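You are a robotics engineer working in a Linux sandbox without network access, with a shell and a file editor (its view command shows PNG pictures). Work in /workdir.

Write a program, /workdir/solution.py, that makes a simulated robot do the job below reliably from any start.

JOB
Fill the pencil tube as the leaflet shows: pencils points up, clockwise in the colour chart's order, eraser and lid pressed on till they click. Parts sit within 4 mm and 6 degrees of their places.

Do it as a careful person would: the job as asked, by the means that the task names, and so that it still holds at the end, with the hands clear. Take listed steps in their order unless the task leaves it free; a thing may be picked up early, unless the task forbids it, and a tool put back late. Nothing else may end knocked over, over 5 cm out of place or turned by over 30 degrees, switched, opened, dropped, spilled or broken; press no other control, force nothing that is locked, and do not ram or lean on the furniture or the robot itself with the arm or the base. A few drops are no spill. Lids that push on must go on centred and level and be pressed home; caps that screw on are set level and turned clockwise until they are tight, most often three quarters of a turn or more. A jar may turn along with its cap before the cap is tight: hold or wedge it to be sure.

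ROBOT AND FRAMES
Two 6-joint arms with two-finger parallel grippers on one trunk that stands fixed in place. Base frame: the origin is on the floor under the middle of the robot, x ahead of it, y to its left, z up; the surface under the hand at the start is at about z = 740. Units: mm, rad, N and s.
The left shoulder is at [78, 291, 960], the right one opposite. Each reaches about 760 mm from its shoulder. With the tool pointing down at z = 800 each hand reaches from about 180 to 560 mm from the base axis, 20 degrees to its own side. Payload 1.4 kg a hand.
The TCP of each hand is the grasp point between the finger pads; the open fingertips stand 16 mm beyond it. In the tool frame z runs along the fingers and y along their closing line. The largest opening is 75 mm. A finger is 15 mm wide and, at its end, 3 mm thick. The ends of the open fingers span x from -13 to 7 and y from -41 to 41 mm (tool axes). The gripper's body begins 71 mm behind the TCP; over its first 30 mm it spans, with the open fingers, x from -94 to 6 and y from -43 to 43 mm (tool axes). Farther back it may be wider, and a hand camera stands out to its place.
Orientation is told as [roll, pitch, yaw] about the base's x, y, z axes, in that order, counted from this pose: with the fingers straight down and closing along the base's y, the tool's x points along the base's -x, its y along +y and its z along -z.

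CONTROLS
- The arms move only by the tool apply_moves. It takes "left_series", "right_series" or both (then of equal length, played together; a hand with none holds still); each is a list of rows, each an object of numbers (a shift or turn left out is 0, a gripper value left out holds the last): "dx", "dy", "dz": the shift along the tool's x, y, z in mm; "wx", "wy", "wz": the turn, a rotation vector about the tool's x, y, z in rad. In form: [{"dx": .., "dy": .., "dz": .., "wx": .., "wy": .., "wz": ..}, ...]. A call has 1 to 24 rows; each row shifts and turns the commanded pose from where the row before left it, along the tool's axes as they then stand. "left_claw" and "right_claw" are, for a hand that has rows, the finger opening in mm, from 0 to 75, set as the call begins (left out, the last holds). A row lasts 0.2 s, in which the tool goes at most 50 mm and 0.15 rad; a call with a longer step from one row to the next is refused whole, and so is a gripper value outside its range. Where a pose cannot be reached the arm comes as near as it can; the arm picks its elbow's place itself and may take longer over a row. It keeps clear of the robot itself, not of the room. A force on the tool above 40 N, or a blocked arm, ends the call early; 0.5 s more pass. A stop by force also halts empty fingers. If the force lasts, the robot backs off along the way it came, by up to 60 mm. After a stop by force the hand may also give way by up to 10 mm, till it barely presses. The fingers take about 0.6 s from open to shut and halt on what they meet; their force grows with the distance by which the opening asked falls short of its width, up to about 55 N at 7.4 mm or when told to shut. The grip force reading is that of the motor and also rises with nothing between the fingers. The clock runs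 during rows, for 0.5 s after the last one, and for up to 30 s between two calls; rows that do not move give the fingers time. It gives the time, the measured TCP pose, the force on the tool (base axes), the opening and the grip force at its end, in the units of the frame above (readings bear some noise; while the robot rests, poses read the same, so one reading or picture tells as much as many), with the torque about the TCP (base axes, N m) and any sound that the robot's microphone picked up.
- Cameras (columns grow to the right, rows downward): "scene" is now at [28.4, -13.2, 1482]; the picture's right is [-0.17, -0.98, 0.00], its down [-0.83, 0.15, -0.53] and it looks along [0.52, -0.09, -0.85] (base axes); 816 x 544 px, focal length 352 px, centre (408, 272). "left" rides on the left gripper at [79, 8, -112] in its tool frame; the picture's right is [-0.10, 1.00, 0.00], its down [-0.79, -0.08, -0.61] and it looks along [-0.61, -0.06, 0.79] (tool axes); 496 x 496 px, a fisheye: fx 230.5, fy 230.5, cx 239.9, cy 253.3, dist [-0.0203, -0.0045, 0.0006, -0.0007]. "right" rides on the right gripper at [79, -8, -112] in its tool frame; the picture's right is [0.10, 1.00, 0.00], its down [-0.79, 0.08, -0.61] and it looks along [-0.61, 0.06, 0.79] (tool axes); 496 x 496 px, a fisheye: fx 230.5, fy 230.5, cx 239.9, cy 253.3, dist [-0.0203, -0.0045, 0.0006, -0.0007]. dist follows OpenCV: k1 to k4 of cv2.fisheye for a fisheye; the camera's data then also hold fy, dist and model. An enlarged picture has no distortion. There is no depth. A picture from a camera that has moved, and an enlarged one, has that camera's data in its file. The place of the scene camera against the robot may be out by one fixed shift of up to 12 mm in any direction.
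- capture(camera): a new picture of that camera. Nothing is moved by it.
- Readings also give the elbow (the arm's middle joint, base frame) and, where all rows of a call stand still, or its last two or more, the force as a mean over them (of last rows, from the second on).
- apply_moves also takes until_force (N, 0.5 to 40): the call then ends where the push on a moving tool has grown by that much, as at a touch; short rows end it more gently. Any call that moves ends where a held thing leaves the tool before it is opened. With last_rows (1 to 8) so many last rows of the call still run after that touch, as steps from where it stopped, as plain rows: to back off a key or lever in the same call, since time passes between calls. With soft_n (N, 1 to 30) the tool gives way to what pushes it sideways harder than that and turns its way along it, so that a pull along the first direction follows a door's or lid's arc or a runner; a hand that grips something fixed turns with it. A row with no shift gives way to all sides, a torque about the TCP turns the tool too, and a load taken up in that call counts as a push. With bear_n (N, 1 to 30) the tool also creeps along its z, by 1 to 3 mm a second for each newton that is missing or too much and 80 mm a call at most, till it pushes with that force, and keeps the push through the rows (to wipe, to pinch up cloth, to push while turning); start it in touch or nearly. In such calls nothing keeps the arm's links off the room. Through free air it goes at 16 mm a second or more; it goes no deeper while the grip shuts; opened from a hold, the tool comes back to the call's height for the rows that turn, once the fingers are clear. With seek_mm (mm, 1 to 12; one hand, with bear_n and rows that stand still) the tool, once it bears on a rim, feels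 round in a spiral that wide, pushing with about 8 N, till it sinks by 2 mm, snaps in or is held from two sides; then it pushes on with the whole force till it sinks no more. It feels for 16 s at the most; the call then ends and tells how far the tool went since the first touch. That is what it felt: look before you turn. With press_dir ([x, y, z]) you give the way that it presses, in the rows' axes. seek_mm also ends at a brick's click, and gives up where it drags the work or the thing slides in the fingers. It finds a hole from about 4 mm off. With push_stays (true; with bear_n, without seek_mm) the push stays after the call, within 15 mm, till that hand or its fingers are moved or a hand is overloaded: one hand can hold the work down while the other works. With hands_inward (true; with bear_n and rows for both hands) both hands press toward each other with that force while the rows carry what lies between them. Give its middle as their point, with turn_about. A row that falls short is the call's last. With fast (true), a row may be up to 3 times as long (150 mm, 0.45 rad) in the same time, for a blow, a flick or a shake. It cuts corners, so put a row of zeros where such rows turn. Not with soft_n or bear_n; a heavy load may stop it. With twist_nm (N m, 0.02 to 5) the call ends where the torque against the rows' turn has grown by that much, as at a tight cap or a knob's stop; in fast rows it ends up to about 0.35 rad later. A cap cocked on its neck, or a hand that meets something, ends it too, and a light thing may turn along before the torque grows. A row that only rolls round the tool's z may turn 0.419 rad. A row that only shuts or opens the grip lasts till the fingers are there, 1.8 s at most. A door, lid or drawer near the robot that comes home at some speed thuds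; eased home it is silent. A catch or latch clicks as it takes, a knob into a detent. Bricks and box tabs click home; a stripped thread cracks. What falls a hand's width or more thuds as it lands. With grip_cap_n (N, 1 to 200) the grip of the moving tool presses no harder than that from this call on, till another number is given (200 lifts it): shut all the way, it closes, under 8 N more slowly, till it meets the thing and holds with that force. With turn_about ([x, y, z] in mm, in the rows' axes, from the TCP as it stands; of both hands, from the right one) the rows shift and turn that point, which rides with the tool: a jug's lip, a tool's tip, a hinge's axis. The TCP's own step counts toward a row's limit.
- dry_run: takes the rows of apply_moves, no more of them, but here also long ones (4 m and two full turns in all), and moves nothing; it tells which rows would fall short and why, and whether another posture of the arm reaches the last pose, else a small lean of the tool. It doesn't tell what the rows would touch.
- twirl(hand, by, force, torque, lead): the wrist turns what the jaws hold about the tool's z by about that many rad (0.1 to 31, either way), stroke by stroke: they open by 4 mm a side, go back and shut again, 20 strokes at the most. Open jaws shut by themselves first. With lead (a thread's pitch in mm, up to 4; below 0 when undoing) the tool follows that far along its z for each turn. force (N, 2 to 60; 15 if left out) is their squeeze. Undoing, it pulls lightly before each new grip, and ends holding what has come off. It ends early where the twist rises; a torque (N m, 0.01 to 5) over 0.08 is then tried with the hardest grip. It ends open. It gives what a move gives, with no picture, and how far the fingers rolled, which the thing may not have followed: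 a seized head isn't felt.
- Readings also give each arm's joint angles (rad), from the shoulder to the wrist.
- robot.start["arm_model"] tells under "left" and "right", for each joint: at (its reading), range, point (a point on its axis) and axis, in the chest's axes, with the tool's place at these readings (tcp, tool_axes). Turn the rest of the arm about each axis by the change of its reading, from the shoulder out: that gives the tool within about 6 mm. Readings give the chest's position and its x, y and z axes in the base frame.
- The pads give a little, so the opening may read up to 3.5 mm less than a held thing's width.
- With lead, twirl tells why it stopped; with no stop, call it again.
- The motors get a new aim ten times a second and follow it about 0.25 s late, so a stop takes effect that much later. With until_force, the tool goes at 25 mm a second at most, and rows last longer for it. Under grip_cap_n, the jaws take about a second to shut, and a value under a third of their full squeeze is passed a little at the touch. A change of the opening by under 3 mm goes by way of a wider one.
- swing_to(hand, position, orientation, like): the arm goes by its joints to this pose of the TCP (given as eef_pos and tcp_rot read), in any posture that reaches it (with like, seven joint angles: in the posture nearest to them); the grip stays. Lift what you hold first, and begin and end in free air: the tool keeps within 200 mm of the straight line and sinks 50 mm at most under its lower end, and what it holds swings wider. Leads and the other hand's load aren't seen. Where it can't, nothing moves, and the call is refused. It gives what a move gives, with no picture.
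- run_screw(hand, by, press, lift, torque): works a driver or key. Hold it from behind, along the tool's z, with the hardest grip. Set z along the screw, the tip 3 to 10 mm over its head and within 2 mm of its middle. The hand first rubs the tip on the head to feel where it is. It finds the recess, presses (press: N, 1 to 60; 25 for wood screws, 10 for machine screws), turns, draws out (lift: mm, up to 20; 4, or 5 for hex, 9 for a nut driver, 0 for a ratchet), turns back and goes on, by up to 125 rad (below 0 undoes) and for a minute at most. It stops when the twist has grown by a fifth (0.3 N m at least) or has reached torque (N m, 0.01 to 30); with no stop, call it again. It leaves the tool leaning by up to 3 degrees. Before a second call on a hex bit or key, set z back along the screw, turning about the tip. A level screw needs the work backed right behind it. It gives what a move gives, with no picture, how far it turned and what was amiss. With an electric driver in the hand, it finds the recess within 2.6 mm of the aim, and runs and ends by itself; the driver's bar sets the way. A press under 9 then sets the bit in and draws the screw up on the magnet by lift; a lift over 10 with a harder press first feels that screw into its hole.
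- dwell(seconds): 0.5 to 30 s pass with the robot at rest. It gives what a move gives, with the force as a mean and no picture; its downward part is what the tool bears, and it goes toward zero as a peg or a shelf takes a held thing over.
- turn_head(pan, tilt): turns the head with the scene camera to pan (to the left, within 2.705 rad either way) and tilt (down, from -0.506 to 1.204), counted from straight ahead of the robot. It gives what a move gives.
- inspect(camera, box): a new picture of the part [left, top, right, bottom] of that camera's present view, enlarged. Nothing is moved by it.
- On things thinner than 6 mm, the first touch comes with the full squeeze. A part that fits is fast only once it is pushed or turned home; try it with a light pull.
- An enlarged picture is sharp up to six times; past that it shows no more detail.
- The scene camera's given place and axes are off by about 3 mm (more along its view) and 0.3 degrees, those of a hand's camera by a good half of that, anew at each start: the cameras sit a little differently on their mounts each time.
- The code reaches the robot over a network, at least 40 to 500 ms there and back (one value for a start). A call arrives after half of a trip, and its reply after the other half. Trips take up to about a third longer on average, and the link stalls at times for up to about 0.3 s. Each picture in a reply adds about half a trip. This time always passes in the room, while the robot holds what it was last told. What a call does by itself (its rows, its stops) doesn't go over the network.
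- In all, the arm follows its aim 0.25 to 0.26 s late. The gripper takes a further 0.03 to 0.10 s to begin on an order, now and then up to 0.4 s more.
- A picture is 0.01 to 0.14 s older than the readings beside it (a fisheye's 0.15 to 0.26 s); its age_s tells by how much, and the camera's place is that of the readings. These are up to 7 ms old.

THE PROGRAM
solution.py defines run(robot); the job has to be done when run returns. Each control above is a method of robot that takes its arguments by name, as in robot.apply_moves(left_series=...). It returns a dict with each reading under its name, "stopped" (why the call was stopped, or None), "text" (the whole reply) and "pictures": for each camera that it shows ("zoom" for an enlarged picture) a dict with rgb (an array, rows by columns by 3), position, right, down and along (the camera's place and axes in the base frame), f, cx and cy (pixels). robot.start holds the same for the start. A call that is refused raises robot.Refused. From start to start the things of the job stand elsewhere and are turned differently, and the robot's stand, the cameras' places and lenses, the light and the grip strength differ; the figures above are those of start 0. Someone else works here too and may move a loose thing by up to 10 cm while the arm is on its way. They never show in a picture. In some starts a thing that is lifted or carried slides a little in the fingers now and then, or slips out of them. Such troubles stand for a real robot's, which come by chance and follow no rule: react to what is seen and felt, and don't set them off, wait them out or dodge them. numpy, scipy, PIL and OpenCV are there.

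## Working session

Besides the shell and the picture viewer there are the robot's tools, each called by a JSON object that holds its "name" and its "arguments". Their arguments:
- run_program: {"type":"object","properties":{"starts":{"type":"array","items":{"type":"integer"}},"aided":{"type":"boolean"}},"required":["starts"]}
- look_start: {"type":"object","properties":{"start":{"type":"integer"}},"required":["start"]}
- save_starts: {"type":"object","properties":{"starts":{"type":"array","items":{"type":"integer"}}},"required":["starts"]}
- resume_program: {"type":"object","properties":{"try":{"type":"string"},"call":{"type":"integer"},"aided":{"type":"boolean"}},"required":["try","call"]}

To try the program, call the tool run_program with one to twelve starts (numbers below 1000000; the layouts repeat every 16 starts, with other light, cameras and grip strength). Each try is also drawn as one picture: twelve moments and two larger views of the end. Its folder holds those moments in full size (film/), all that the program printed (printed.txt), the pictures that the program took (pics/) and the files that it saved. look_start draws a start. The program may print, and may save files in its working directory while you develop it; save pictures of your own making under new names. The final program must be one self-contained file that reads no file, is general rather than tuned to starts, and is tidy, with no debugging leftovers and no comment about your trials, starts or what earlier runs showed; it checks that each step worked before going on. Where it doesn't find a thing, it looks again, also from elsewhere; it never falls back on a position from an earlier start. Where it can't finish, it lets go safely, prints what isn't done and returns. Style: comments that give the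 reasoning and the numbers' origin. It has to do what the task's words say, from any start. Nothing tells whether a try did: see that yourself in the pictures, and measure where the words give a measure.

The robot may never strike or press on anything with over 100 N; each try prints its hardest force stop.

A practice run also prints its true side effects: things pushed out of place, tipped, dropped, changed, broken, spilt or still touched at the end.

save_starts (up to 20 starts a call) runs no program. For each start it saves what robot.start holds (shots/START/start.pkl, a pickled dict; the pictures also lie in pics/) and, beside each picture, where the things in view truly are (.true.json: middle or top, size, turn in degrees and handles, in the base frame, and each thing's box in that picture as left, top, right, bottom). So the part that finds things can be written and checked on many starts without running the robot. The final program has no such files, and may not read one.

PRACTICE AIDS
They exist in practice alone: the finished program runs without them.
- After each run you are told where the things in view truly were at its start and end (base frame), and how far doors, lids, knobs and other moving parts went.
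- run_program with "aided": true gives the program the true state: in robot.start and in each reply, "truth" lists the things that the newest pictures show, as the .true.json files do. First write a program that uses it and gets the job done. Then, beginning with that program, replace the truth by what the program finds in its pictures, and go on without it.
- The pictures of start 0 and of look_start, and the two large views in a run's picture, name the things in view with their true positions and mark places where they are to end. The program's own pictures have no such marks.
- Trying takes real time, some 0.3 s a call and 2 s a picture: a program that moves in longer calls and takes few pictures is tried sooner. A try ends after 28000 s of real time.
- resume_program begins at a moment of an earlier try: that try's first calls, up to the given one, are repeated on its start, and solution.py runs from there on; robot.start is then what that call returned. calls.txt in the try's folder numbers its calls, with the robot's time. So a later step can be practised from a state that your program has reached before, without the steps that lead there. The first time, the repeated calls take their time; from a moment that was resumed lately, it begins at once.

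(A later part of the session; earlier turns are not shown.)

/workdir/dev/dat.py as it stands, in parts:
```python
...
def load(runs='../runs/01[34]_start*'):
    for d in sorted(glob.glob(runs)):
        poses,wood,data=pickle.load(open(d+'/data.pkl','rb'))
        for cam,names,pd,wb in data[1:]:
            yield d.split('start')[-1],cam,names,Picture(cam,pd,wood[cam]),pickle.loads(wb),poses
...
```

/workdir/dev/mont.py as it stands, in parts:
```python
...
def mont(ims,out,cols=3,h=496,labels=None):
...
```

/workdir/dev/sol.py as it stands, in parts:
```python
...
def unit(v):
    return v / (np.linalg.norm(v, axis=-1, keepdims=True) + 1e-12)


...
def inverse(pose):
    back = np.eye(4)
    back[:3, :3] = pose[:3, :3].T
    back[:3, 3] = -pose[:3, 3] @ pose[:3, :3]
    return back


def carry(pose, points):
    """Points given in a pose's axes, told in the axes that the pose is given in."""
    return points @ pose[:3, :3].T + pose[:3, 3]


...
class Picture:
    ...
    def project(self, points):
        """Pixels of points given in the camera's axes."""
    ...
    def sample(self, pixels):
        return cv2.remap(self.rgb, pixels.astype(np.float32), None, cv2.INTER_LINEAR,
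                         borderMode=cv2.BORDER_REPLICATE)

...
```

```bash
cd /workdir/dev; cat parts/4_world.py parts/5_rig.py
```

```text
# ------------------------------------------------------------------ the estimate

def spread(shift, turn):
    """Standard deviations of a twist, each half given as one number or as three."""
    return np.concatenate([np.broadcast_to(shift, 3), np.broadcast_to(turn, 3)]).astype(float)


# What is left of an arm's error beyond its base and joint offsets, and over how much
# joint travel (rad) that rest changes; fitted to hand pictures of parts at known places.
PLAY, PLAY_TRAVEL = spread(1.5, 0.005), 0.6
# No single picture is trusted beyond this, for the errors of the shapes and of the edges.
FIT_FLOOR = spread(0.12, 0.002)

TRAY_RIM = 10.0  # the trays are not tracked, so everything keeps above their rims

Fit = namedtuple("Fit", "name camera quality count twist covariance prior gain start")


class World:
    """Kalman filter over a tree of frames: arms, tools, cameras and parts.

    Each frame is its parent's pose times a nominal offset times a small unknown twist.
    A tool's nominal offset comes from the joint readings plus unknown joint offsets.
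    """

    def __init__(self, arms, pictures):
        self.arms = arms
        names = ["scene", *SHAPES] + [side + piece for side in arms
                                      for piece in ("", " base", " joints", " tool")]
        self.slot = {name: slice(6 * k, 6 * k + 6) for k, name in enumerate(names)}
        self.state = np.zeros(6 * len(names))
        self.covariance = np.zeros((len(self.state),) * 2)
        self.parent, self.offset = {}, {}
        # Camera errors are the task's figures; the arms' were fitted to hand pictures.
        self.attach("scene", None, pictures["scene"].pose, spread(6, 0.006))
        for side, arm in arms.items():
            self.attach(side + " base", None, arm.shoulder, spread(4, 0.018))
            self.attach(side + " joints", None, np.eye(4), spread(0.022, 0.022))
            self.attach(side + " tool", side + " base", np.eye(4), PLAY)
            self.attach(side, side + " tool", pictures[side].pose, spread(1.7, 0.003))
            self.offset[side] = inverse(arm.shoulder @ chain(arm.q)[-1]) @ pictures[side].pose

    @property
    def parts(self):
        return [name for name in SHAPES if name in self.parent]

    def pose(self, name):
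        if name is None:
            return np.eye(4)
        if name.endswith(" tool"):
            return self.links(self.arms[name[:-5]])[-1]
        return self.pose(self.parent[name]) @ self.offset[name] @ from_twist(self.state[self.slot[name]])

    def relative(self, name, other):
        return inverse(self.pose(other)) @ self.pose(name)

    def links(self, arm, q=None):
        """True poses of an arm's links and tool at its present or at other joint readings."""
        base = self.pose(arm.side + " base")
        angles = (arm.q if q is None else q) + self.state[self.slot[arm.side + " joints"]]
        poses = [base @ link for link in chain(angles)]
        poses[-1] = poses[-1] @ from_twist(self.state[self.slot[arm.side + " tool"]])
        return poses

    def joints(self, arm, pose):
        """The joint readings at which the tool truly has this pose, or None."""
        play = from_twist(self.state[self.slot[arm.side + " tool"]])
        q = joints_for(inverse(self.pose(arm.side + " base")) @ pose @ inverse(play))
        return None if q is None else q - self.state[self.slot[arm.side + " joints"]]

    def joint_motions(self, arm, about=ZERO):
        """The twist about a point that each joint gives the tool, as columns."""
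        links = np.array(self.links(arm)[:6])
        axes = np.einsum("kij,kj->ki", links[:, :3, :3], AXES)
        return np.hstack([np.cross(axes, about - links[:, :3, 3]), axes]).T

    def sensitivity(self, name):
        """How a frame moves, as a twist about the base's origin, with each unknown."""
        if name is None:
            return np.zeros((6, len(self.state)))
        matrix = self.sensitivity(self.parent[name])
        matrix[:, self.slot[name]] = adjoint(self.pose(name))
        if name.endswith(" tool"):
            matrix[:, self.slot[name[:-5] + " joints"]] = self.joint_motions(self.arms[name[:-5]])
        return matrix

    def doubt(self, name, other):
        """Covariance of a frame's pose against another's, in its own axes, and its sensitivity."""
        matrix = adjoint(inverse(self.pose(name))) @ (self.sensitivity(name) - self.sensitivity(other))
        return matrix @ self.covariance @ matrix.T, matrix

    def attach(self, name, parent, pose, deviations, about=None):
        """Start a frame afresh at a pose, riding on parent."""
        slot = self.slot[name]
        self.parent[name], self.offset[name] = parent, inverse(self.pose(parent)) @ pose
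        self.state[slot] = self.covariance[slot] = self.covariance[:, slot] = 0
        self.loosen(name, deviations, about)

    def loosen(self, name, deviations, about=None):
        """Allow for an unseen motion, told in the frame's own axes or in those of about."""
        root = np.diag(deviations)
        if about is not None:
            root = adjoint(inverse(self.pose(name)) @ about) @ root
        self.covariance[self.slot[name], self.slot[name]] += root @ root.T

    def forget(self, name):
        self.parent.pop(name, None)

    def travelled(self, arm, step):
        """An arm has moved: what was known of its play fades."""
        kept, slot = np.exp(-np.linalg.norm(step) / PLAY_TRAVEL), self.slot[arm.side + " tool"]
        self.state[slot] *= kept
        self.covariance[slot] *= kept
        self.covariance[:, slot] *= kept
        self.loosen(arm.side + " tool", PLAY * np.sqrt(1 - kept ** 2))
        # The first joint has 0.003 rad of backlash each way, which its reading does not show.
        self.loosen(arm.side + " joints", np.eye(6)[0] * min(abs(step[0]), 0.002))

    # -- what is in the way

    def pieces(self, arm, q=None, opening=None):
        """Poses and hulls of an arm's pieces."""
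        links = self.links(arm, q)
        half = (arm.width if opening is None else opening) / 2
        return ([(links[k], hull) for k, hull in PIECES]
                + [(links[-1] @ frame(Y * side * half), hull) for side, hull in FINGERS.items()])

    def obstacles(self, arm, ignore=()):
        """Points on the parts and on the other arm, which an arm has to keep away from."""
        points = [carry(self.pose(name), SHAPES[name].skin) for name in self.parts
                  if name != arm.holds and name not in ignore]
        for other in self.arms.values():
            if other is not arm:
                points += [carry(pose, hull.skin) for pose, hull in self.pieces(other)]
        return np.vstack(points)

    def clearance(self, arm, q, obstacles, opening=None, fingertips=True):
        """The least distance of an arm and its load from the obstacles and from the table."""
        pieces = self.pieces(arm, q, opening)[2:]
        faces = np.vstack([hull.faces @ inverse(pose) for pose, hull in pieces])
        gaps = (obstacles @ faces[:, :3].T + faces[:, 3]).reshape(len(obstacles), len(pieces), -1).max(-1)
        low = [carry(pose, hull.skin)[:, 2].min() for pose, hull in pieces[:None if fingertips else -2]]
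        gap = min(gaps.min(), min(low) - TABLE - TRAY_RIM)
        if arm.holds:
            shape = SHAPES[arm.holds]
            pose = self.links(arm, q)[-1] @ self.relative(arm.holds, arm.side + " tool")
            gap = min(gap, shape.distance(carry(inverse(pose), obstacles)),
                      carry(pose, shape.skin)[:, 2].min() - TABLE - TRAY_RIM)
        return gap

    def blinds(self, camera):
        """A test for points that the robot or another part hides from a camera."""
        eye, faces = self.pose(camera)[:3, 3], []
        for arm in self.arms.values():
            margin = 1.5 if arm.side == camera else 4  # a hand's own fingers are known best
            faces += [hull.faces @ inverse(pose) - [0, 0, 0, margin] for pose, hull in self.pieces(arm)]
        faces = np.array([f for f in faces if (f @ [*eye, 1]).max() > 0])  # not the camera's own case
        at_eye = faces @ [*eye, 1]
        parts = {name: inverse(self.pose(name)) for name in self.parts}

        def hidden(points, own):
            at_point = np.einsum("hfk,nk->nhf", faces[..., :3], points) + faces[..., 3]
            crossing = at_point / (at_point - at_eye + 1e-9)
            enters = np.where(at_point > 0, np.where(at_eye > 0, 2, crossing), 0).max(-1)
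            leaves = np.where(at_eye > 0, np.where(at_point > 0, -1, crossing), 1).min(-1)
            mask = (enters < leaves).any(-1)
            for name, back in parts.items():
                if name != own:
                    mask |= SHAPES[name].hides(carry(back, points), carry(back, eye), 0.8)
            return mask
        return hidden

    # -- measuring

    def visible(self, picture, name, pose, hidden):
        """The outline and the paint of a part at a pose (camera's axes) that a picture can show."""
        shape, eye, camera = SHAPES[name], inverse(pose)[:3, 3], self.pose(picture.camera)

        def seen(points):
            return picture.shows(carry(pose, points)) & ~hidden(carry(camera @ pose, points), name)

        outline = shape.outline(eye)
        keep = seen(outline.points) & ~shape.hides(outline.points, eye, -0.5)
        paints = [(colour, spots[seen(spots)]) for colour, spots in shape.paints]
        return Outline(*(a[keep] for a in outline)), paints

    def fit(self, picture, name):
        """Fit a part's outline to a picture without changing the estimate; None if out of sight."""
        start = self.relative(name, picture.camera)
        prior, matrix = self.doubt(name, picture.camera)
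        prior += np.diag(FIT_FLOOR ** 2)
        hidden = self.blinds(picture.camera)
        outline, paints = self.visible(picture, name, start, hidden)
        if len(outline.points) < 10:
            return None
        twist = Template(picture, start, outline, paints).search(prior)
        # The seventh unknown is a swelling of the whole outline, by blur or by a pencil's roll.
        unknown, stiffness = np.append(twist, 0), np.zeros((7, 7))
        stiffness[:6, :6] = np.linalg.inv(prior)
        for reach in (3.0, 2.0):
            pose = start @ from_twist(unknown[:6])
            outline, paints = self.visible(picture, name, pose, hidden)
            if len(outline.points) < 10:
                return None
            pixels, normals, shifts, swelling = in_picture(picture, pose, outline)
            per_mm = np.linalg.norm(shifts[:, :3], axis=1).mean()
            loose = SHAPES[name].loose_edge
            stiffness[6, 6] = 1 / (loose ** 2 + (0.1 / per_mm) ** 2)
            slopes = np.column_stack([shifts, swelling])
            swollen = pixels + normals * (swelling * unknown[6])[:, None]
            offsets, clearness = picture.edges_near(swollen, normals, reach + (0.1 + loose) * per_mm)
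            wanted, tolerance = offsets + slopes @ unknown, 0.6 + 0.08 * per_mm
            for widening in (3, 2, 1.4, 1, 1):
                misses = (wanted - slopes @ unknown) / (tolerance * widening)
                weights = clearness / (1 + misses ** 2) ** 2
                normal = stiffness + slopes.T * weights @ slopes / tolerance ** 2
                unknown = np.linalg.solve(normal, slopes.T * weights @ wanted / tolerance ** 2)
        quality = np.mean(clearness * (abs(wanted - slopes @ unknown) < 1.3 * tolerance))
        colour, spots = paints[0]
        if len(spots):  # a part of the wrong colour counts half at best
            x, y = picture.project(carry(pose, spots)).round().astype(int).T
            quality *= np.interp(np.mean(picture.likeness(colour)[y, x]) / 255, (0, 0.25), (0.5, 1))
        gain = self.covariance @ matrix.T @ stiffness[:6, :6]
        return Fit(name, picture.camera, quality, len(pixels), unknown[:6],
                   np.linalg.inv(normal)[:6, :6], prior, gain, start)

    def accept(self, fit):
        """Take a fit into the estimate. A second step makes up for the curvature of large turns."""
        matrix = self.doubt(fit.name, fit.camera)[1]
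        goal = fit.start @ from_twist(matrix @ fit.gain @ fit.twist)
        self.state += fit.gain @ fit.twist
        self.state += fit.gain @ twist_of(inverse(self.relative(fit.name, fit.camera)) @ goal)
        self.covariance -= fit.gain @ (fit.prior - fit.covariance) @ fit.gain.T
        self.covariance = (self.covariance + self.covariance.T) / 2


# ------------------------------------------------------------------ moving and looking

GOOD_FIT = 0.5  # share of an outline found on edges; true fits give 0.6 to 0.95, false ones less
# What a steering step may leave: sideways, in height, in lean and in turn about the upright.
STEER_SCALE = np.array([0.3, 0.3, 1.5, 0.010, 0.010, 0.05])
# By how much a joint that is moved misses its goal (rad); the first one has backlash too.
STEER_SCATTER = np.array([0.0030, 0.0012, 0.0016, 0.0012, 0.0012, 0.0012])
JOINT_SETS = np.array(list(itertools.product((0, 1), repeat=6)))


class Rig:
    """The robot's controls, kept in step with the estimate."""

    def __init__(self, robot):
        self.robot = robot
        self.arms = {side: Arm(side, robot.start) for side in ("left", "right")}
        self.views = {name: Picture(name, data) for name, data in robot.start["pictures"].items()}
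        self.world = World(self.arms, self.views)
        self.clicks = 0

    def tool(self, arm):
        return self.world.pose(arm.side + " tool")

    def note(self, reply):
        """Take in the readings of a reply."""
        self.clicks += "click" in reply["text"]
        for arm in self.arms.values():
            before = arm.q
            arm.read(reply)
            self.world.travelled(arm, arm.q - before)

    def play(self, arm, aims, still=1, **options):
        """Take an arm's aim through joint angles, a row each. False if it was cut short."""
        rows = arm.rows_through(aims) + [{}] * still
        arm.aim = aims[-1] if len(aims) else arm.aim
        for first in range(0, len(rows), 24):
            reply = self.robot.apply_moves(**{arm.side + "_series": rows[first:first + 24]}, **options)
            self.note(reply)
            if reply["stopped"] or any("out of reach" in key for key in reply):
                arm.aim = arm.q.copy()  # the robot then commands the pose that it has got to
                return False
        return True

    def drive(self, arm, waypoints, stride, moved=np.ones(6), extra=np.zeros(6), **options):
        """Move the joints through waypoints, each aim leading its joint by friction and lag."""
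        path, here = [], arm.q
        for waypoint in waypoints:
            path += between(here, waypoint, stride)
            here = waypoint
        steps = np.diff([arm.q, *path, path[-1]], axis=0)
        way = np.where(abs(steps[-2]) > 1e-6, np.sign(steps[-2]), 0) * moved
        # A joint that is to stay gets its aim eased toward the middle of its friction.
        middle = (arm.slack[1] - arm.slack[-1]) / 2
        rest = middle + 0.6 * np.clip(arm.aim - arm.q - middle - extra, -FRICTION, FRICTION)
        leads = np.where(way != 0, arm.ahead(steps[:-1]), rest) + extra + WRIST_LEAD * steps[1:]
        aims = []
        for aim in np.clip(path + leads, LOWER + 0.005, UPPER - 0.005):
            aims += between(aims[-1] if aims else arm.aim, aim, 49, 0.149)
        arm.last_way = np.where(way != 0, way, arm.last_way)
        return self.play(arm, aims, **options)

    def travel(self, arm, goal, **options):
        """Go to joint angles through free air, drawing the hand up and back where that is needed."""
        obstacles = self.world.obstacles(arm)
        ends = [self.world.clearance(arm, q, obstacles) for q in (arm.q, goal)]
        best, best_gap = None, -np.inf
        for lifts in sorted(itertools.product((0, 0.15, 0.35, 0.6), repeat=2), key=sum):
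            # Leaning the upper arm back lifts the hand; the wrist takes back most of the tilt.
            vias = [np.clip(q + lift * np.array([0, -1, 0, 0.6, 0, 0]), LOWER + 0.05, UPPER - 0.05)
                    for q, lift in zip((arm.q, goal), lifts) if lift]
            route = [arm.q, *vias, goal]
            path = [q for a, b in zip(route, route[1:]) for q in between(a, b, 30)]
            # 35 mm cover the lag and the cut corners; next to the ends their own gap must do.
            wanted = [min(35, ends[0] + 4 * k, ends[1] + 4 * (len(path) - 1 - k)) for k in range(len(path))]
            gap = min(self.world.clearance(arm, q, obstacles) - want for q, want in zip(path, wanted))
            if gap > best_gap:
                best, best_gap = route[1:], gap
            if gap > -1:
                break
        if best_gap < -25 or not self.drive(arm, best, 42, still=3, **options):
            raise Setback(f"the {arm.side} arm found no free way")

    def park(self, arm, swing=0.9):
        """Fold an arm away to its own side, where it hides nothing."""
        goal = np.array([swing * arm.outward, -0.35, 1.95, 0.8, 0, 0])
        if abs(goal - arm.q).max() > 0.15:
            self.travel(arm, goal)

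    def miss(self, arm, goal, point, q=None):
        """What a point of the tool and the tool's turn lack of a goal pose, in the base's axes."""
        tool = self.world.links(arm, q)[-1]
        return np.concatenate([carry(goal, point) - carry(tool, point), twist_of(goal @ inverse(tool))[3:]])

    def steer(self, arm, goal, point=ZERO, stride=12, push=0, touching=False):
        """One step toward a goal pose, weighing the miss at a point of the tool.

        Every joint that moves adds its own scatter, so the step uses just the set of joints
        that promises the least miss. push (N) leans the aims downward on top of that.
        """
        motions = self.world.joint_motions(arm, carry(self.tool(arm), point))
        scaled, miss = motions / STEER_SCALE[:, None], self.miss(arm, goal, point) / STEER_SCALE
        solvers = np.linalg.pinv(scaled * JOINT_SETS[:, None, :])
        steps = solvers @ miss
        scatter = STEER_SCATTER * np.where(steps * arm.last_way > 0, 1, 1.5) * JOINT_SETS
        cost = ((miss - steps @ scaled.T) ** 2).sum(1) + (scatter ** 2 * (scaled ** 2).sum(0)).sum(1)
        choice = 1 + np.argmin(cost[1:])
        step = steps[choice]
        step = step + solvers[choice] @ (self.miss(arm, goal, point, arm.q + step) / STEER_SCALE)
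        step = (step - np.clip(0.15 * step, -0.002, 0.002)) * JOINT_SETS[choice]  # short needs no turning back
        extra = -push * motions[2] / 1000 / STIFFNESS
        if room_left(arm.q + step) < 0:
            raise Setback(f"the {arm.side} arm is at the end of its reach")
        free = self.drive(arm, [arm.q + step], stride, JOINT_SETS[choice], extra,
                          still=int(abs(step).max() > 0.004))
        if free and not touching:
            arm.learn(step)
        return free

    def glide(self, arm, goal, point=ZERO, within=2.0, stride=12, leg=45):
        """Steer along a straight line, leg by leg, until the point is within so many mm."""
        tries = 7
        while tries:
            miss = self.miss(arm, goal, point)
            length = np.linalg.norm(miss[:3])
            if np.linalg.norm(miss[:3] * [1, 1, 0.7]) < within and np.linalg.norm(miss[3:]) < 0.03 * within:
                return
            share = 1 / np.ceil(length / leg + 1e-9)
            tries -= 1 if share == 1 else 0.2
            if not self.steer(arm, shifted(goal, (share - 1) * miss[:3]), point, stride) or tries < 0:
                break
        if np.linalg.norm(self.miss(arm, goal, point)[:3]) > 2 * within + 1:
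            raise Setback(f"the {arm.side} hand was held up")

    def claw(self, arm, opening, squeeze=200):
        """Set the fingers and give them time; told to shut, they hold with squeeze newtons."""
        arm.opening = opening
        self.play(arm, [], still=5 if opening == 0 else 2, grip_cap_n=squeeze, **{arm.side + "_claw": opening})

    def picture(self, camera, points=None, margin=0):
        """A new picture: the whole view, or enlarged so that it holds these points."""
        view = self.views[camera]
        box = None if points is None else self.box(view, carry(inverse(self.world.pose(camera)), points), margin)
        if box is None:
            data = self.robot.capture(camera=camera)["pictures"][camera]
        else:
            data = self.robot.inspect(camera=camera, box=box)["pictures"]["zoom"]
        picture = Picture(camera, data, view.wood)
        if camera == "scene":
            self.world.offset[camera] = picture.pose
        else:  # the picture's pose is a newer and finer reading of the arm than the last reply
            arm = self.arms[camera]
            arm.q = joints_for(inverse(arm.shoulder) @ picture.pose @ inverse(self.world.offset[camera]))
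        return picture

    @staticmethod
    def box(view, points, margin):
        """The part of a view to enlarge for points (camera's axes) that may be margin mm off."""
        points = points[view.shows(points)]
        if not len(points):
            return None
        pixels = view.project(points)
        pad = 3 + margin * view.focal / np.linalg.norm(points, axis=1).min()
        low, high = pixels.min(0) - pad, pixels.max(0) + pad
        least = view.size / 6 if view.fisheye is None else 50  # past six times nothing is gained
        half = np.minimum(np.maximum(high - low, least), view.size) / 2
        middle = np.clip((low + high) / 2, half, view.size - half)
        # A fisheye's box is enlarged only if its corners lie within 63 degrees (247 pixels).
        while view.fisheye is not None and np.linalg.norm(abs(middle - view.centre) + half) > 247:
            if half.max() < 25:
                return None
            middle, half = middle - unit(middle - view.centre), half - half / half.max()
        return [int(v) for v in (*(middle - half), *(middle + half))]

    def look(self, camera, names, focus=None):
        """Measure parts in one picture. Per part: True if seen, False if not there, None if hidden."""
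        world = self.world
        if focus is None:
            focus = np.vstack([carry(world.pose(name), SHAPES[name].skin) for name in names])
        margin = 2.5 * np.sqrt(np.diag(world.doubt(names[0], camera)[0])[:3].max())
        picture, seen = self.picture(camera, focus, margin), {}
        for name in names:
            world.loosen(name, FIT_FLOOR / 2)  # the same view again is no fresh evidence
            fit = world.fit(picture, name)
            seen[name] = fit and bool(fit.quality > GOOD_FIT)
            if seen[name]:
                world.accept(fit)
        return seen
```

```bash
cd /workdir/dev; cat build.sh dat.py t1.py t2.py mont.py; cat ../solution.py; ls ../runs; ls ../runs/014_start4
```

```text
#!/bin/bash
cd /workdir/dev; cat parts/*.py > sol.py
from t1 import *
import glob,sol
def load(runs='../runs/01[34]_start*'):
    for d in sorted(glob.glob(runs)):
        poses,wood,data=pickle.load(open(d+'/data.pkl','rb'))
        for cam,names,pd,wb in data[1:]:
            yield d.split('start')[-1],cam,names,Picture(cam,pd,wood[cam]),pickle.loads(wb),poses
if __name__=='__main__':
    ims=[];lab=[]
    for s,cam,names,pic,w,poses in load('../runs/014_start4'):
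        if cam!='scene' and len(names)==1: ims.append(draw(w,pic,names,scale=2));lab.append(f'{names[0]} f{pic.focal:.0f}')
    mont(ims[:8],'../v/a.jpg',4,496,lab)
from sol import *
import pickle,json,time
from mont import mont
np.set_printoptions(precision=3,suppress=True,linewidth=200)
def draw(w,pic,names=(),robot=False,scale=1):
    im=cv2.resize(np.clip(pic.rgb*(170/pic.wood[0]),0,255).astype(np.uint8),None,fx=scale,fy=scale,interpolation=cv2.INTER_CUBIC);back=inverse(w.pose(pic.camera))
    P=lambda p:tuple(((p+.5)*scale*16-8).astype(int).clip(-1e6,1e6).astype(int))
    if robot:
        for arm in w.arms.values():
            for T,h in w.pieces(arm):
                c=carry(back@T,h.skin)
                if c[:,2].min()>20: cv2.polylines(im,[cv2.convexHull((pic.project(c)*scale).astype(np.int32))],True,(255,0,255),1)
    hid=w.blinds(pic.camera)
    for n in names:
        T=w.relative(n,pic.camera);o,pa=w.visible(pic,n,T,hid)
        for p in pic.project(carry(T,o.points)): cv2.circle(im,P(p),17,(0,255,255),-1,cv2.LINE_AA,4)
    return im
if __name__=='__main__':
    ims=[]
    for s in(0,5):
        st=pickle.load(open(f'../shots/{s}/start.pkl','rb'))
        arms={k:Arm(k,st) for k in('left','right')};pics={k:Picture(k,v) for k,v in st['pictures'].items()}
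        w=World(arms,pics);print({k:p.wood for k,p in pics.items()},w.offset['right'])
        ims+=[draw(w,pics[k],robot=True,scale=2) for k in('scene','right')]
    mont(ims,'../v/a.jpg',2,750)
from t1 import *
from fit0 import loadpic
import glob
st=pickle.load(open(f'../shots/2/start.pkl','rb'))
arms={k:Arm(k,st) for k in('left','right')};pics={k:Picture(k,v) for k,v in st['pictures'].items()}
w=World(arms,pics)
O=dict(holder=[459,-99,740],tube=[550,-284,746],insert=[378,-262,740],lid=[422,-488,740],eraser=[649,-183,740])
for n,p in O.items(): w.attach(n,None,frame(np.array(p)+[3,-3,0],Z*np.radians(13+5 if n=='insert' else 0)),spread((5,5,.2 if n=='holder' else 3),(.002,.002,.1)))
order='teal brown orange purple green black red blue pink yellow'.split()
for i,n in enumerate(order): w.attach(n,None,along(np.array([520-87.5+3,7+24*i-2,761.4]),X,Y),spread((1,4,5),(.02,.005,.01)))
ims=[]
for f,names in(('007',['holder']),('008',['tube']),('009',['insert']),('010',['lid']),('011',['eraser']),('006',order)):
    pic=Picture('scene',loadpic(f'../runs/002_start2/pics/{f}_zoom'),pics['scene'].wood)
    for n in names:
        t=time.time();fit=w.fit(pic,n)
        if fit is None: print(n,'hidden');continue
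        w.accept(fit);print(n,round(fit.quality,2),fit.count,w.pose(n)[:3,3],np.sqrt(np.diag(fit.covariance)),round(time.time()-t,2))
        T=w.relative(n,'scene');print('    ',[(c,(np.median(pic.sample(pic.project(carry(T,s))[None])[0],0)/pic.wood).round(2)) for c,s in SHAPES[n].paints])
    ims.append(draw(w,pic,names))
print(w.state[w.slot['scene']])
mont(ims,'../v/a.jpg',3,430)
import sys,cv2,numpy as np
def mont(ims,out,cols=3,h=496,labels=None):
    L=[]
    for i,im in enumerate(ims):
        lab=labels[i] if labels else None
        if isinstance(im,str):
            lab=lab or im.split('/')[-1];im=cv2.imread(im)
        else: im=np.ascontiguousarray(im[:,:,::-1])
        im=cv2.resize(im,(int(im.shape[1]*h/im.shape[0]),h),interpolation=cv2.INTER_AREA)
        if lab: cv2.putText(im,str(lab),(4,16),0,.5,(0,255,255),1)
        L.append(im)
    R=[np.hstack(L[i:i+cols]) for i in range(0,len(L),cols)]
    w=max(r.shape[1] for r in R)
    cv2.imwrite(out,np.vstack([np.pad(r,((0,0),(0,w-r.shape[1]),(0,0))) for r in R]),[1,90])
if __name__=='__main__':
    mont(sys.argv[3:],'/workdir/v/a.jpg',int(sys.argv[1]),int(sys.argv[2]))
import sys,os,time,pickle
sys.path.insert(0,'/workdir/dev')
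from sol import *
np.set_printoptions(precision=3,suppress=True,linewidth=200)
NAMES={'round stone holder':'holder','short card tube':'tube','ten-hole insert':'insert','round cap eraser':'eraser','tall clear lid':'lid',**{c+' drawing pencil':c for c in PENCILS}}
def run(robot):
    sys.stdout=open('log.txt','w',buffering=1)
    start=int(os.getcwd().split('start')[-1]);rig=Rig(robot);w=rig.world;L,R=rig.arms['left'],rig.arms['right'];data=[]
    rig.park(L);rig.park(R)
    r=robot.capture(camera='scene');data.append(('raw',None,r['pictures']['scene'],None))
    for t in r['truth']:
        n=NAMES.get(t['name'])
        if n in PENCILS:
            a=np.radians(t['yaw']+90);ax=np.array([np.cos(a),np.sin(a),0]);w.attach(n,None,along(np.array(t['centre'])+Z*.4-87.5*ax,ax,np.cross(Z,ax)),spread(.5,.005))
        elif n: w.attach(n,None,frame([*t['centre'][:2],t['foot_top_z'][0]],Z*np.radians(t['yaw'])),spread(.4,.003))
    poses={n:w.pose(n) for n in w.parts}
    ins=robot.inspect
    class Spy:
        def __getattr__(s,k): return getattr(robot,k)
        def inspect(s,**k): s.last=robot.inspect(**k);s.data=s.last['pictures']['zoom'];return s.last
        def capture(s,**k): s.last=robot.capture(**k);s.data=s.last['pictures'][k['camera']];return s.last
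    rig.robot=spy=Spy()
    def look(cam,names):
        if cam!='scene': q=rig.arms[cam].q
        seen=rig.look(cam,names)
        if cam!='scene': print('   pic-read',twist_of(inverse(chain(q)[-1])@chain(rig.arms[cam].q)[-1])*[1,1,1,1e3,1e3,1e3])
        data.append((cam,names,spy.data,pickle.dumps(w)));print(cam,seen,round(spy.data['f']))
    for n in('holder','tube','insert','lid','eraser'):
        if n in poses: look('scene',[n])
    look('scene',list(PENCILS))
    for arm,n,views in((R,'holder',[(.75,60,20)]),(R,'tube',[(.5,90,40),(.85,60,15)]),(R,'insert',[(.4,50,40),(.8,40,5)]),(R,'lid',[(.6,60,20),(.9,50,-20)]),(R,'eraser',[(.7,55,25)]),(L,'blue',[(.7,55,25)]),(L,'orange',[(.6,55,25)])):
        if n not in poses: continue
        for tilt,back,up in views:
            p=carry(poses[n],Z*dict(holder=50,tube=70,insert=105,lid=112,eraser=20).get(n,50));h=bearing(poses[n][:3,2]) if n in PENCILS else bearing(p-arm.shoulder[:3,3])
            T=hand_pose(p,h,tilt);T=shifted(T,-T[:3,2]*back+Z*up);q=w.joints(arm,T)
            if room_left(q)<.1 or w.clearance(arm,q,w.obstacles(arm))<18: print('skip',n);continue
            if arm is L: rig.park(R)
            t=time.process_time();rig.travel(arm,q);print(n,'miss',rig.miss(arm,T,ZERO),round(time.process_time()-t,2));look(arm.side,[n])
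            if n in PENCILS: look(arm.side,list(PENCILS))
    pickle.dump((poses,{k:v.wood for k,v in rig.views.items()},data),open('data.pkl','wb'))
002_start2
003_start2
004_start2
005_start18
005_start2
006_start18
006_start2
006_start5
007_start2
008_start18
008_start2
008_start34
009_start2
011_start18
011_start2
012_start18
012_start2
013_start2
014_start13
014_start4
014_start6
014_start8
014_start9
calls.txt
data.pkl
film
film.png
log.txt
pics
printed.txt
solution.py
```

View /workdir/start0/pics/000_scene.png

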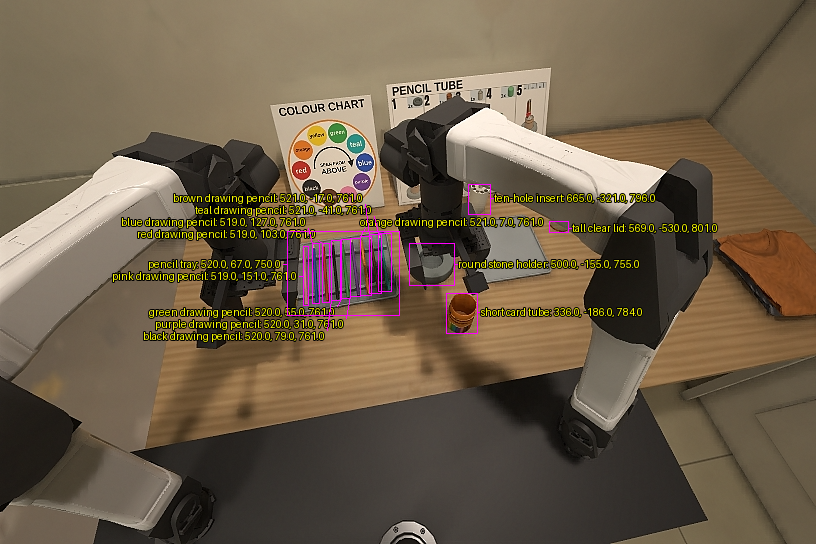

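```bash
cd /workdir; python3 - <<'E'
import json,glob
seen=set()
for f in sorted(glob.glob('shots/*/pics/*scene*.true.json'))[:40]:
    d=json.load(open(f))
    for t in (d if isinstance(d,list) else d.get('things',d)):
        if t['name'] not in seen:
            seen.add(t['name']);print(t)
E
cat runs/014_start4/log.txt | head -50
```

```text
{'name': 'round stone holder', 'centre': [500.0, -155.0, 755.0], 'size': [116.0, 116.0, 30.0], 'yaw': -93.0, 'tilt': 0, 'foot_top_z': [740.0, 770.0], 'box': [409, 243, 454, 285]}
{'name': 'short card tube', 'centre': [336.0, -186.0, 784.0], 'size': [57.0, 57.0, 88.0], 'yaw': -6.0, 'tilt': 0, 'foot_top_z': [740.0, 828.0], 'box': [446, 293, 477, 333]}
{'name': 'ten-hole insert', 'centre': [665.0, -321.0, 796.0], 'size': [50.0, 50.0, 112.0], 'yaw': 175.0, 'tilt': 0, 'foot_top_z': [740.0, 852.0], 'box': [468, 184, 490, 214]}
{'name': 'red drawing pencil', 'centre': [519.0, 103.0, 761.0], 'size': [8.0, 7.0, 175.0], 'yaw': -89.0, 'tilt': 90, 'foot_top_z': [758.0, 765.0], 'box': [322, 243, 329, 302]}
{'name': 'orange drawing pencil', 'centre': [521.0, 7.0, 761.0], 'size': [8.0, 7.0, 175.0], 'yaw': -89.0, 'tilt': 90, 'foot_top_z': [758.0, 765.0], 'box': [360, 236, 371, 295]}
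{'name': 'yellow drawing pencil', 'centre': [519.0, 175.0, 761.0], 'size': [8.0, 7.0, 175.0], 'yaw': -89.0, 'tilt': 90, 'foot_top_z': [758.0, 765.0]}
{'name': 'green drawing pencil', 'centre': [520.0, 55.0, 761.0], 'size': [8.0, 7.0, 175.0], 'yaw': -89.0, 'tilt': 90, 'foot_top_z': [758.0, 765.0], 'box': [341, 239, 350, 298]}
{'name': 'teal drawing pencil', 'centre': [521.0, -41.0, 761.0], 'size': [8.0, 7.0, 175.0], 'yaw': -89.0, 'tilt': 90, 'foot_top_z': [758.0, 765.0], 'box': [378, 233, 391, 291]}
{'name': 'blue drawing pencil', 'centre': [519.0, 127.0, 761.0], 'size': [8.0, 7.0, 175.0], 'yaw': -89.0, 'tilt': 90, 'foot_top_z': [758.0, 765.0], 'box': [312, 243, 319, 303]}
{'name': 'purple drawing pencil', 'centre': [520.0, 31.0, 761.0], 'size': [8.0, 7.0, 175.0], 'yaw': -89.0, 'tilt': 90, 'foot_top_z': [758.0, 765.0], 'box': [350, 238, 360, 296]}
{'name': 'pink drawing pencil', 'centre': [519.0, 151.0, 761.0], 'size': [8.0, 7.0, 175.0], 'yaw': -89.0, 'tilt': 90, 'foot_top_z': [758.0, 765.0], 'box': [303, 246, 308, 305]}
{'name': 'brown drawing pencil', 'centre': [521.0, -17.0, 761.0], 'size': [8.0, 7.0, 175.0], 'yaw': -89.0, 'tilt': 90, 'foot_top_z': [758.0, 765.0], 'box': [369, 234, 381, 293]}
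{'name': 'black drawing pencil', 'centre': [520.0, 79.0, 761.0], 'size': [8.0, 7.0, 175.0], 'yaw': -89.0, 'tilt': 90, 'foot_top_z': [758.0, 765.0], 'box': [331, 240, 340, 300]}
{'name': 'round cap eraser', 'centre': [642.0, -141.0, 752.0], 'size': [17.0, 17.0, 24.0], 'yaw': 79.0, 'tilt': 0, 'foot_top_z': [740.0, 764.0]}
{'name': 'tall clear lid', 'centre': [569.0, -530.0, 801.0], 'size': [59.0, 59.0, 122.0], 'yaw': -104.0, 'tilt': 0, 'foot_top_z': [740.0, 862.0], 'box': [549, 221, 568, 232]}
{'name': 'pencil tray', 'centre': [520.0, 67.0, 750.0], 'size': [260.0, 200.0, 21.0], 'yaw': -89.0, 'tilt': 0, 'foot_top_z': [740.0, 761.0], 'box': [287, 231, 399, 315]}
{'name': 'tube tray', 'centre': [515.0, -340.0, 747.0], 'size': [210.0, 190.0, 14.0], 'yaw': -90.0, 'tilt': 0, 'foot_top_z': [740.0, 754.0], 'box': [449, 218, 549, 288]}
scene {'holder': True} 2004
scene {'tube': True} 2004
scene {'insert': True} 1996
scene {'lid': True} 1996
scene {'eraser': True} 2004
scene {'red': True, 'orange': True, 'yellow': True, 'green': True, 'teal': True, 'blue': True, 'purple': True, 'pink': True, 'brown': True, 'black': True} 1996
holder miss [ 3.156  4.705  9.701  0.002 -0.029  0.014] 0.2
   pic-read [-0.404  0.251 -0.008  1.521 -0.005  1.038]
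right {'holder': True} 248
tube miss [ 5.079 -6.516  7.204 -0.003 -0.023 -0.008] 0.11
   pic-read [-0.132 -0.078  0.26  -0.093 -1.577  0.465]
right {'tube': True} 805
tube miss [-1.655  0.096  2.293  0.002 -0.002  0.005] 0.04
   pic-read [-0.631 -0.048  0.08   0.346 -1.189  0.454]
right {'tube': True} 636
insert miss [ 1.774  2.304 -2.194 -0.003 -0.     0.003] 0.04
   pic-read [-0.461 -0.048  0.262  0.526 -1.119  0.982]
right {'insert': True} 859
insert miss [-4.376  0.714 -1.355  0.005  0.008 -0.008] 0.08
   pic-read [-0.259 -0.006  0.294  1.418  0.072  0.793]
right {'insert': True} 534
lid miss [ 2.087 -4.525  1.404  0.004 -0.006  0.002] 0.06
   pic-read [-0.466  0.099  0.082  1.226  0.186 -0.032]
right {'lid': True} 574
skip lid
eraser miss [-3.229  1.128 -2.799  0.002  0.003  0.018] 0.11
   pic-read [-0.358  0.3    0.29   1.122 -1.006  0.575]
right {'eraser': True} 1751
blue miss [ 3.646  0.187  5.366 -0.    -0.007  0.003] 0.11
   pic-read [ 0.084 -0.285  0.231  1.908 -0.228  0.717]
left {'blue': False} 474
   pic-read [ 0.011  0.008  0.009 -0.072  0.102  0.005]
left {'red': True, 'orange': True, 'yellow': True, 'green': True, 'teal': True, 'blue': True, 'purple': True, 'pink': True, 'brown': True, 'black': True} 211
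orange miss [ 3.786  2.693  2.449 -0.005 -0.004  0.006] 0.04
   pic-read [ 0.265 -0.002  0.43   1.377  0.09  -0.172]
left {'orange': True} 818
   pic-read [-0.001  0.013  0.    -0.069 -0.005 -0.07 ]
left {'red': True, 'orange': True, 'yellow': True, 'green': True, 'teal': True, 'blue': True, 'purple': True, 'pink': True, 'brown': True, 'black': True} 259
```

```bash
cd /workdir/dev; cat > unw.py <<'E'
from dat import *
import sys
# sample the plane through the axis facing the camera, with a mm grid
def plane(pic,T,r,z0,z1,k):
    eye=inverse(T)[:3,3];tw=unit(eye*[1,1,0]);sd=np.cross(Z,tw)
    s,z=np.meshgrid(np.arange(-r,r,1/k),np.arange(z1,z0,-1/k))
    P=s[...,None]*sd+z[...,None]*Z
    return np.clip(pic.sample(pic.project(carry(T,P)))*(170/pic.wood[0]),0,255).astype(np.uint8)
def wrapc(pic,T,R,z0,z1,k):
    eye=inverse(T)[:3,3];tw=unit(eye*[1,1,0]);sd=np.cross(Z,tw)
    a,z=np.meshgrid(np.arange(-.5,.5,1/k/R),np.arange(z1,z0,-1/k))
    P=R*(np.cos(a)[...,None]*tw+np.sin(a)[...,None]*sd)+z[...,None]*Z
    im=np.clip(pic.sample(pic.project(carry(T,P)))*(170/pic.wood[0]),0,255).astype(np.uint8)
    for zz in range(int(z0),int(z1)):
        if zz%5==0:
            y=int((z1-zz)*k);cv2.line(im,(0,y),(14,y),(0,255,255),1);cv2.putText(im,str(zz),(16,y+4),0,.35,(0,255,255),1)
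    return im
if __name__=='__main__':
    n=sys.argv[1];ims=[]
    for s,cam,names,pic,w,poses in load():
        if cam!='scene' and names==[n]: ims.append(np.clip(pic.rgb*(170/pic.wood[0]),0,255).astype(np.uint8))
    print(len(ims));mont(ims[:6],'../v/a.jpg',3,496)
E
python3 unw.py tube
```

```text
11
```

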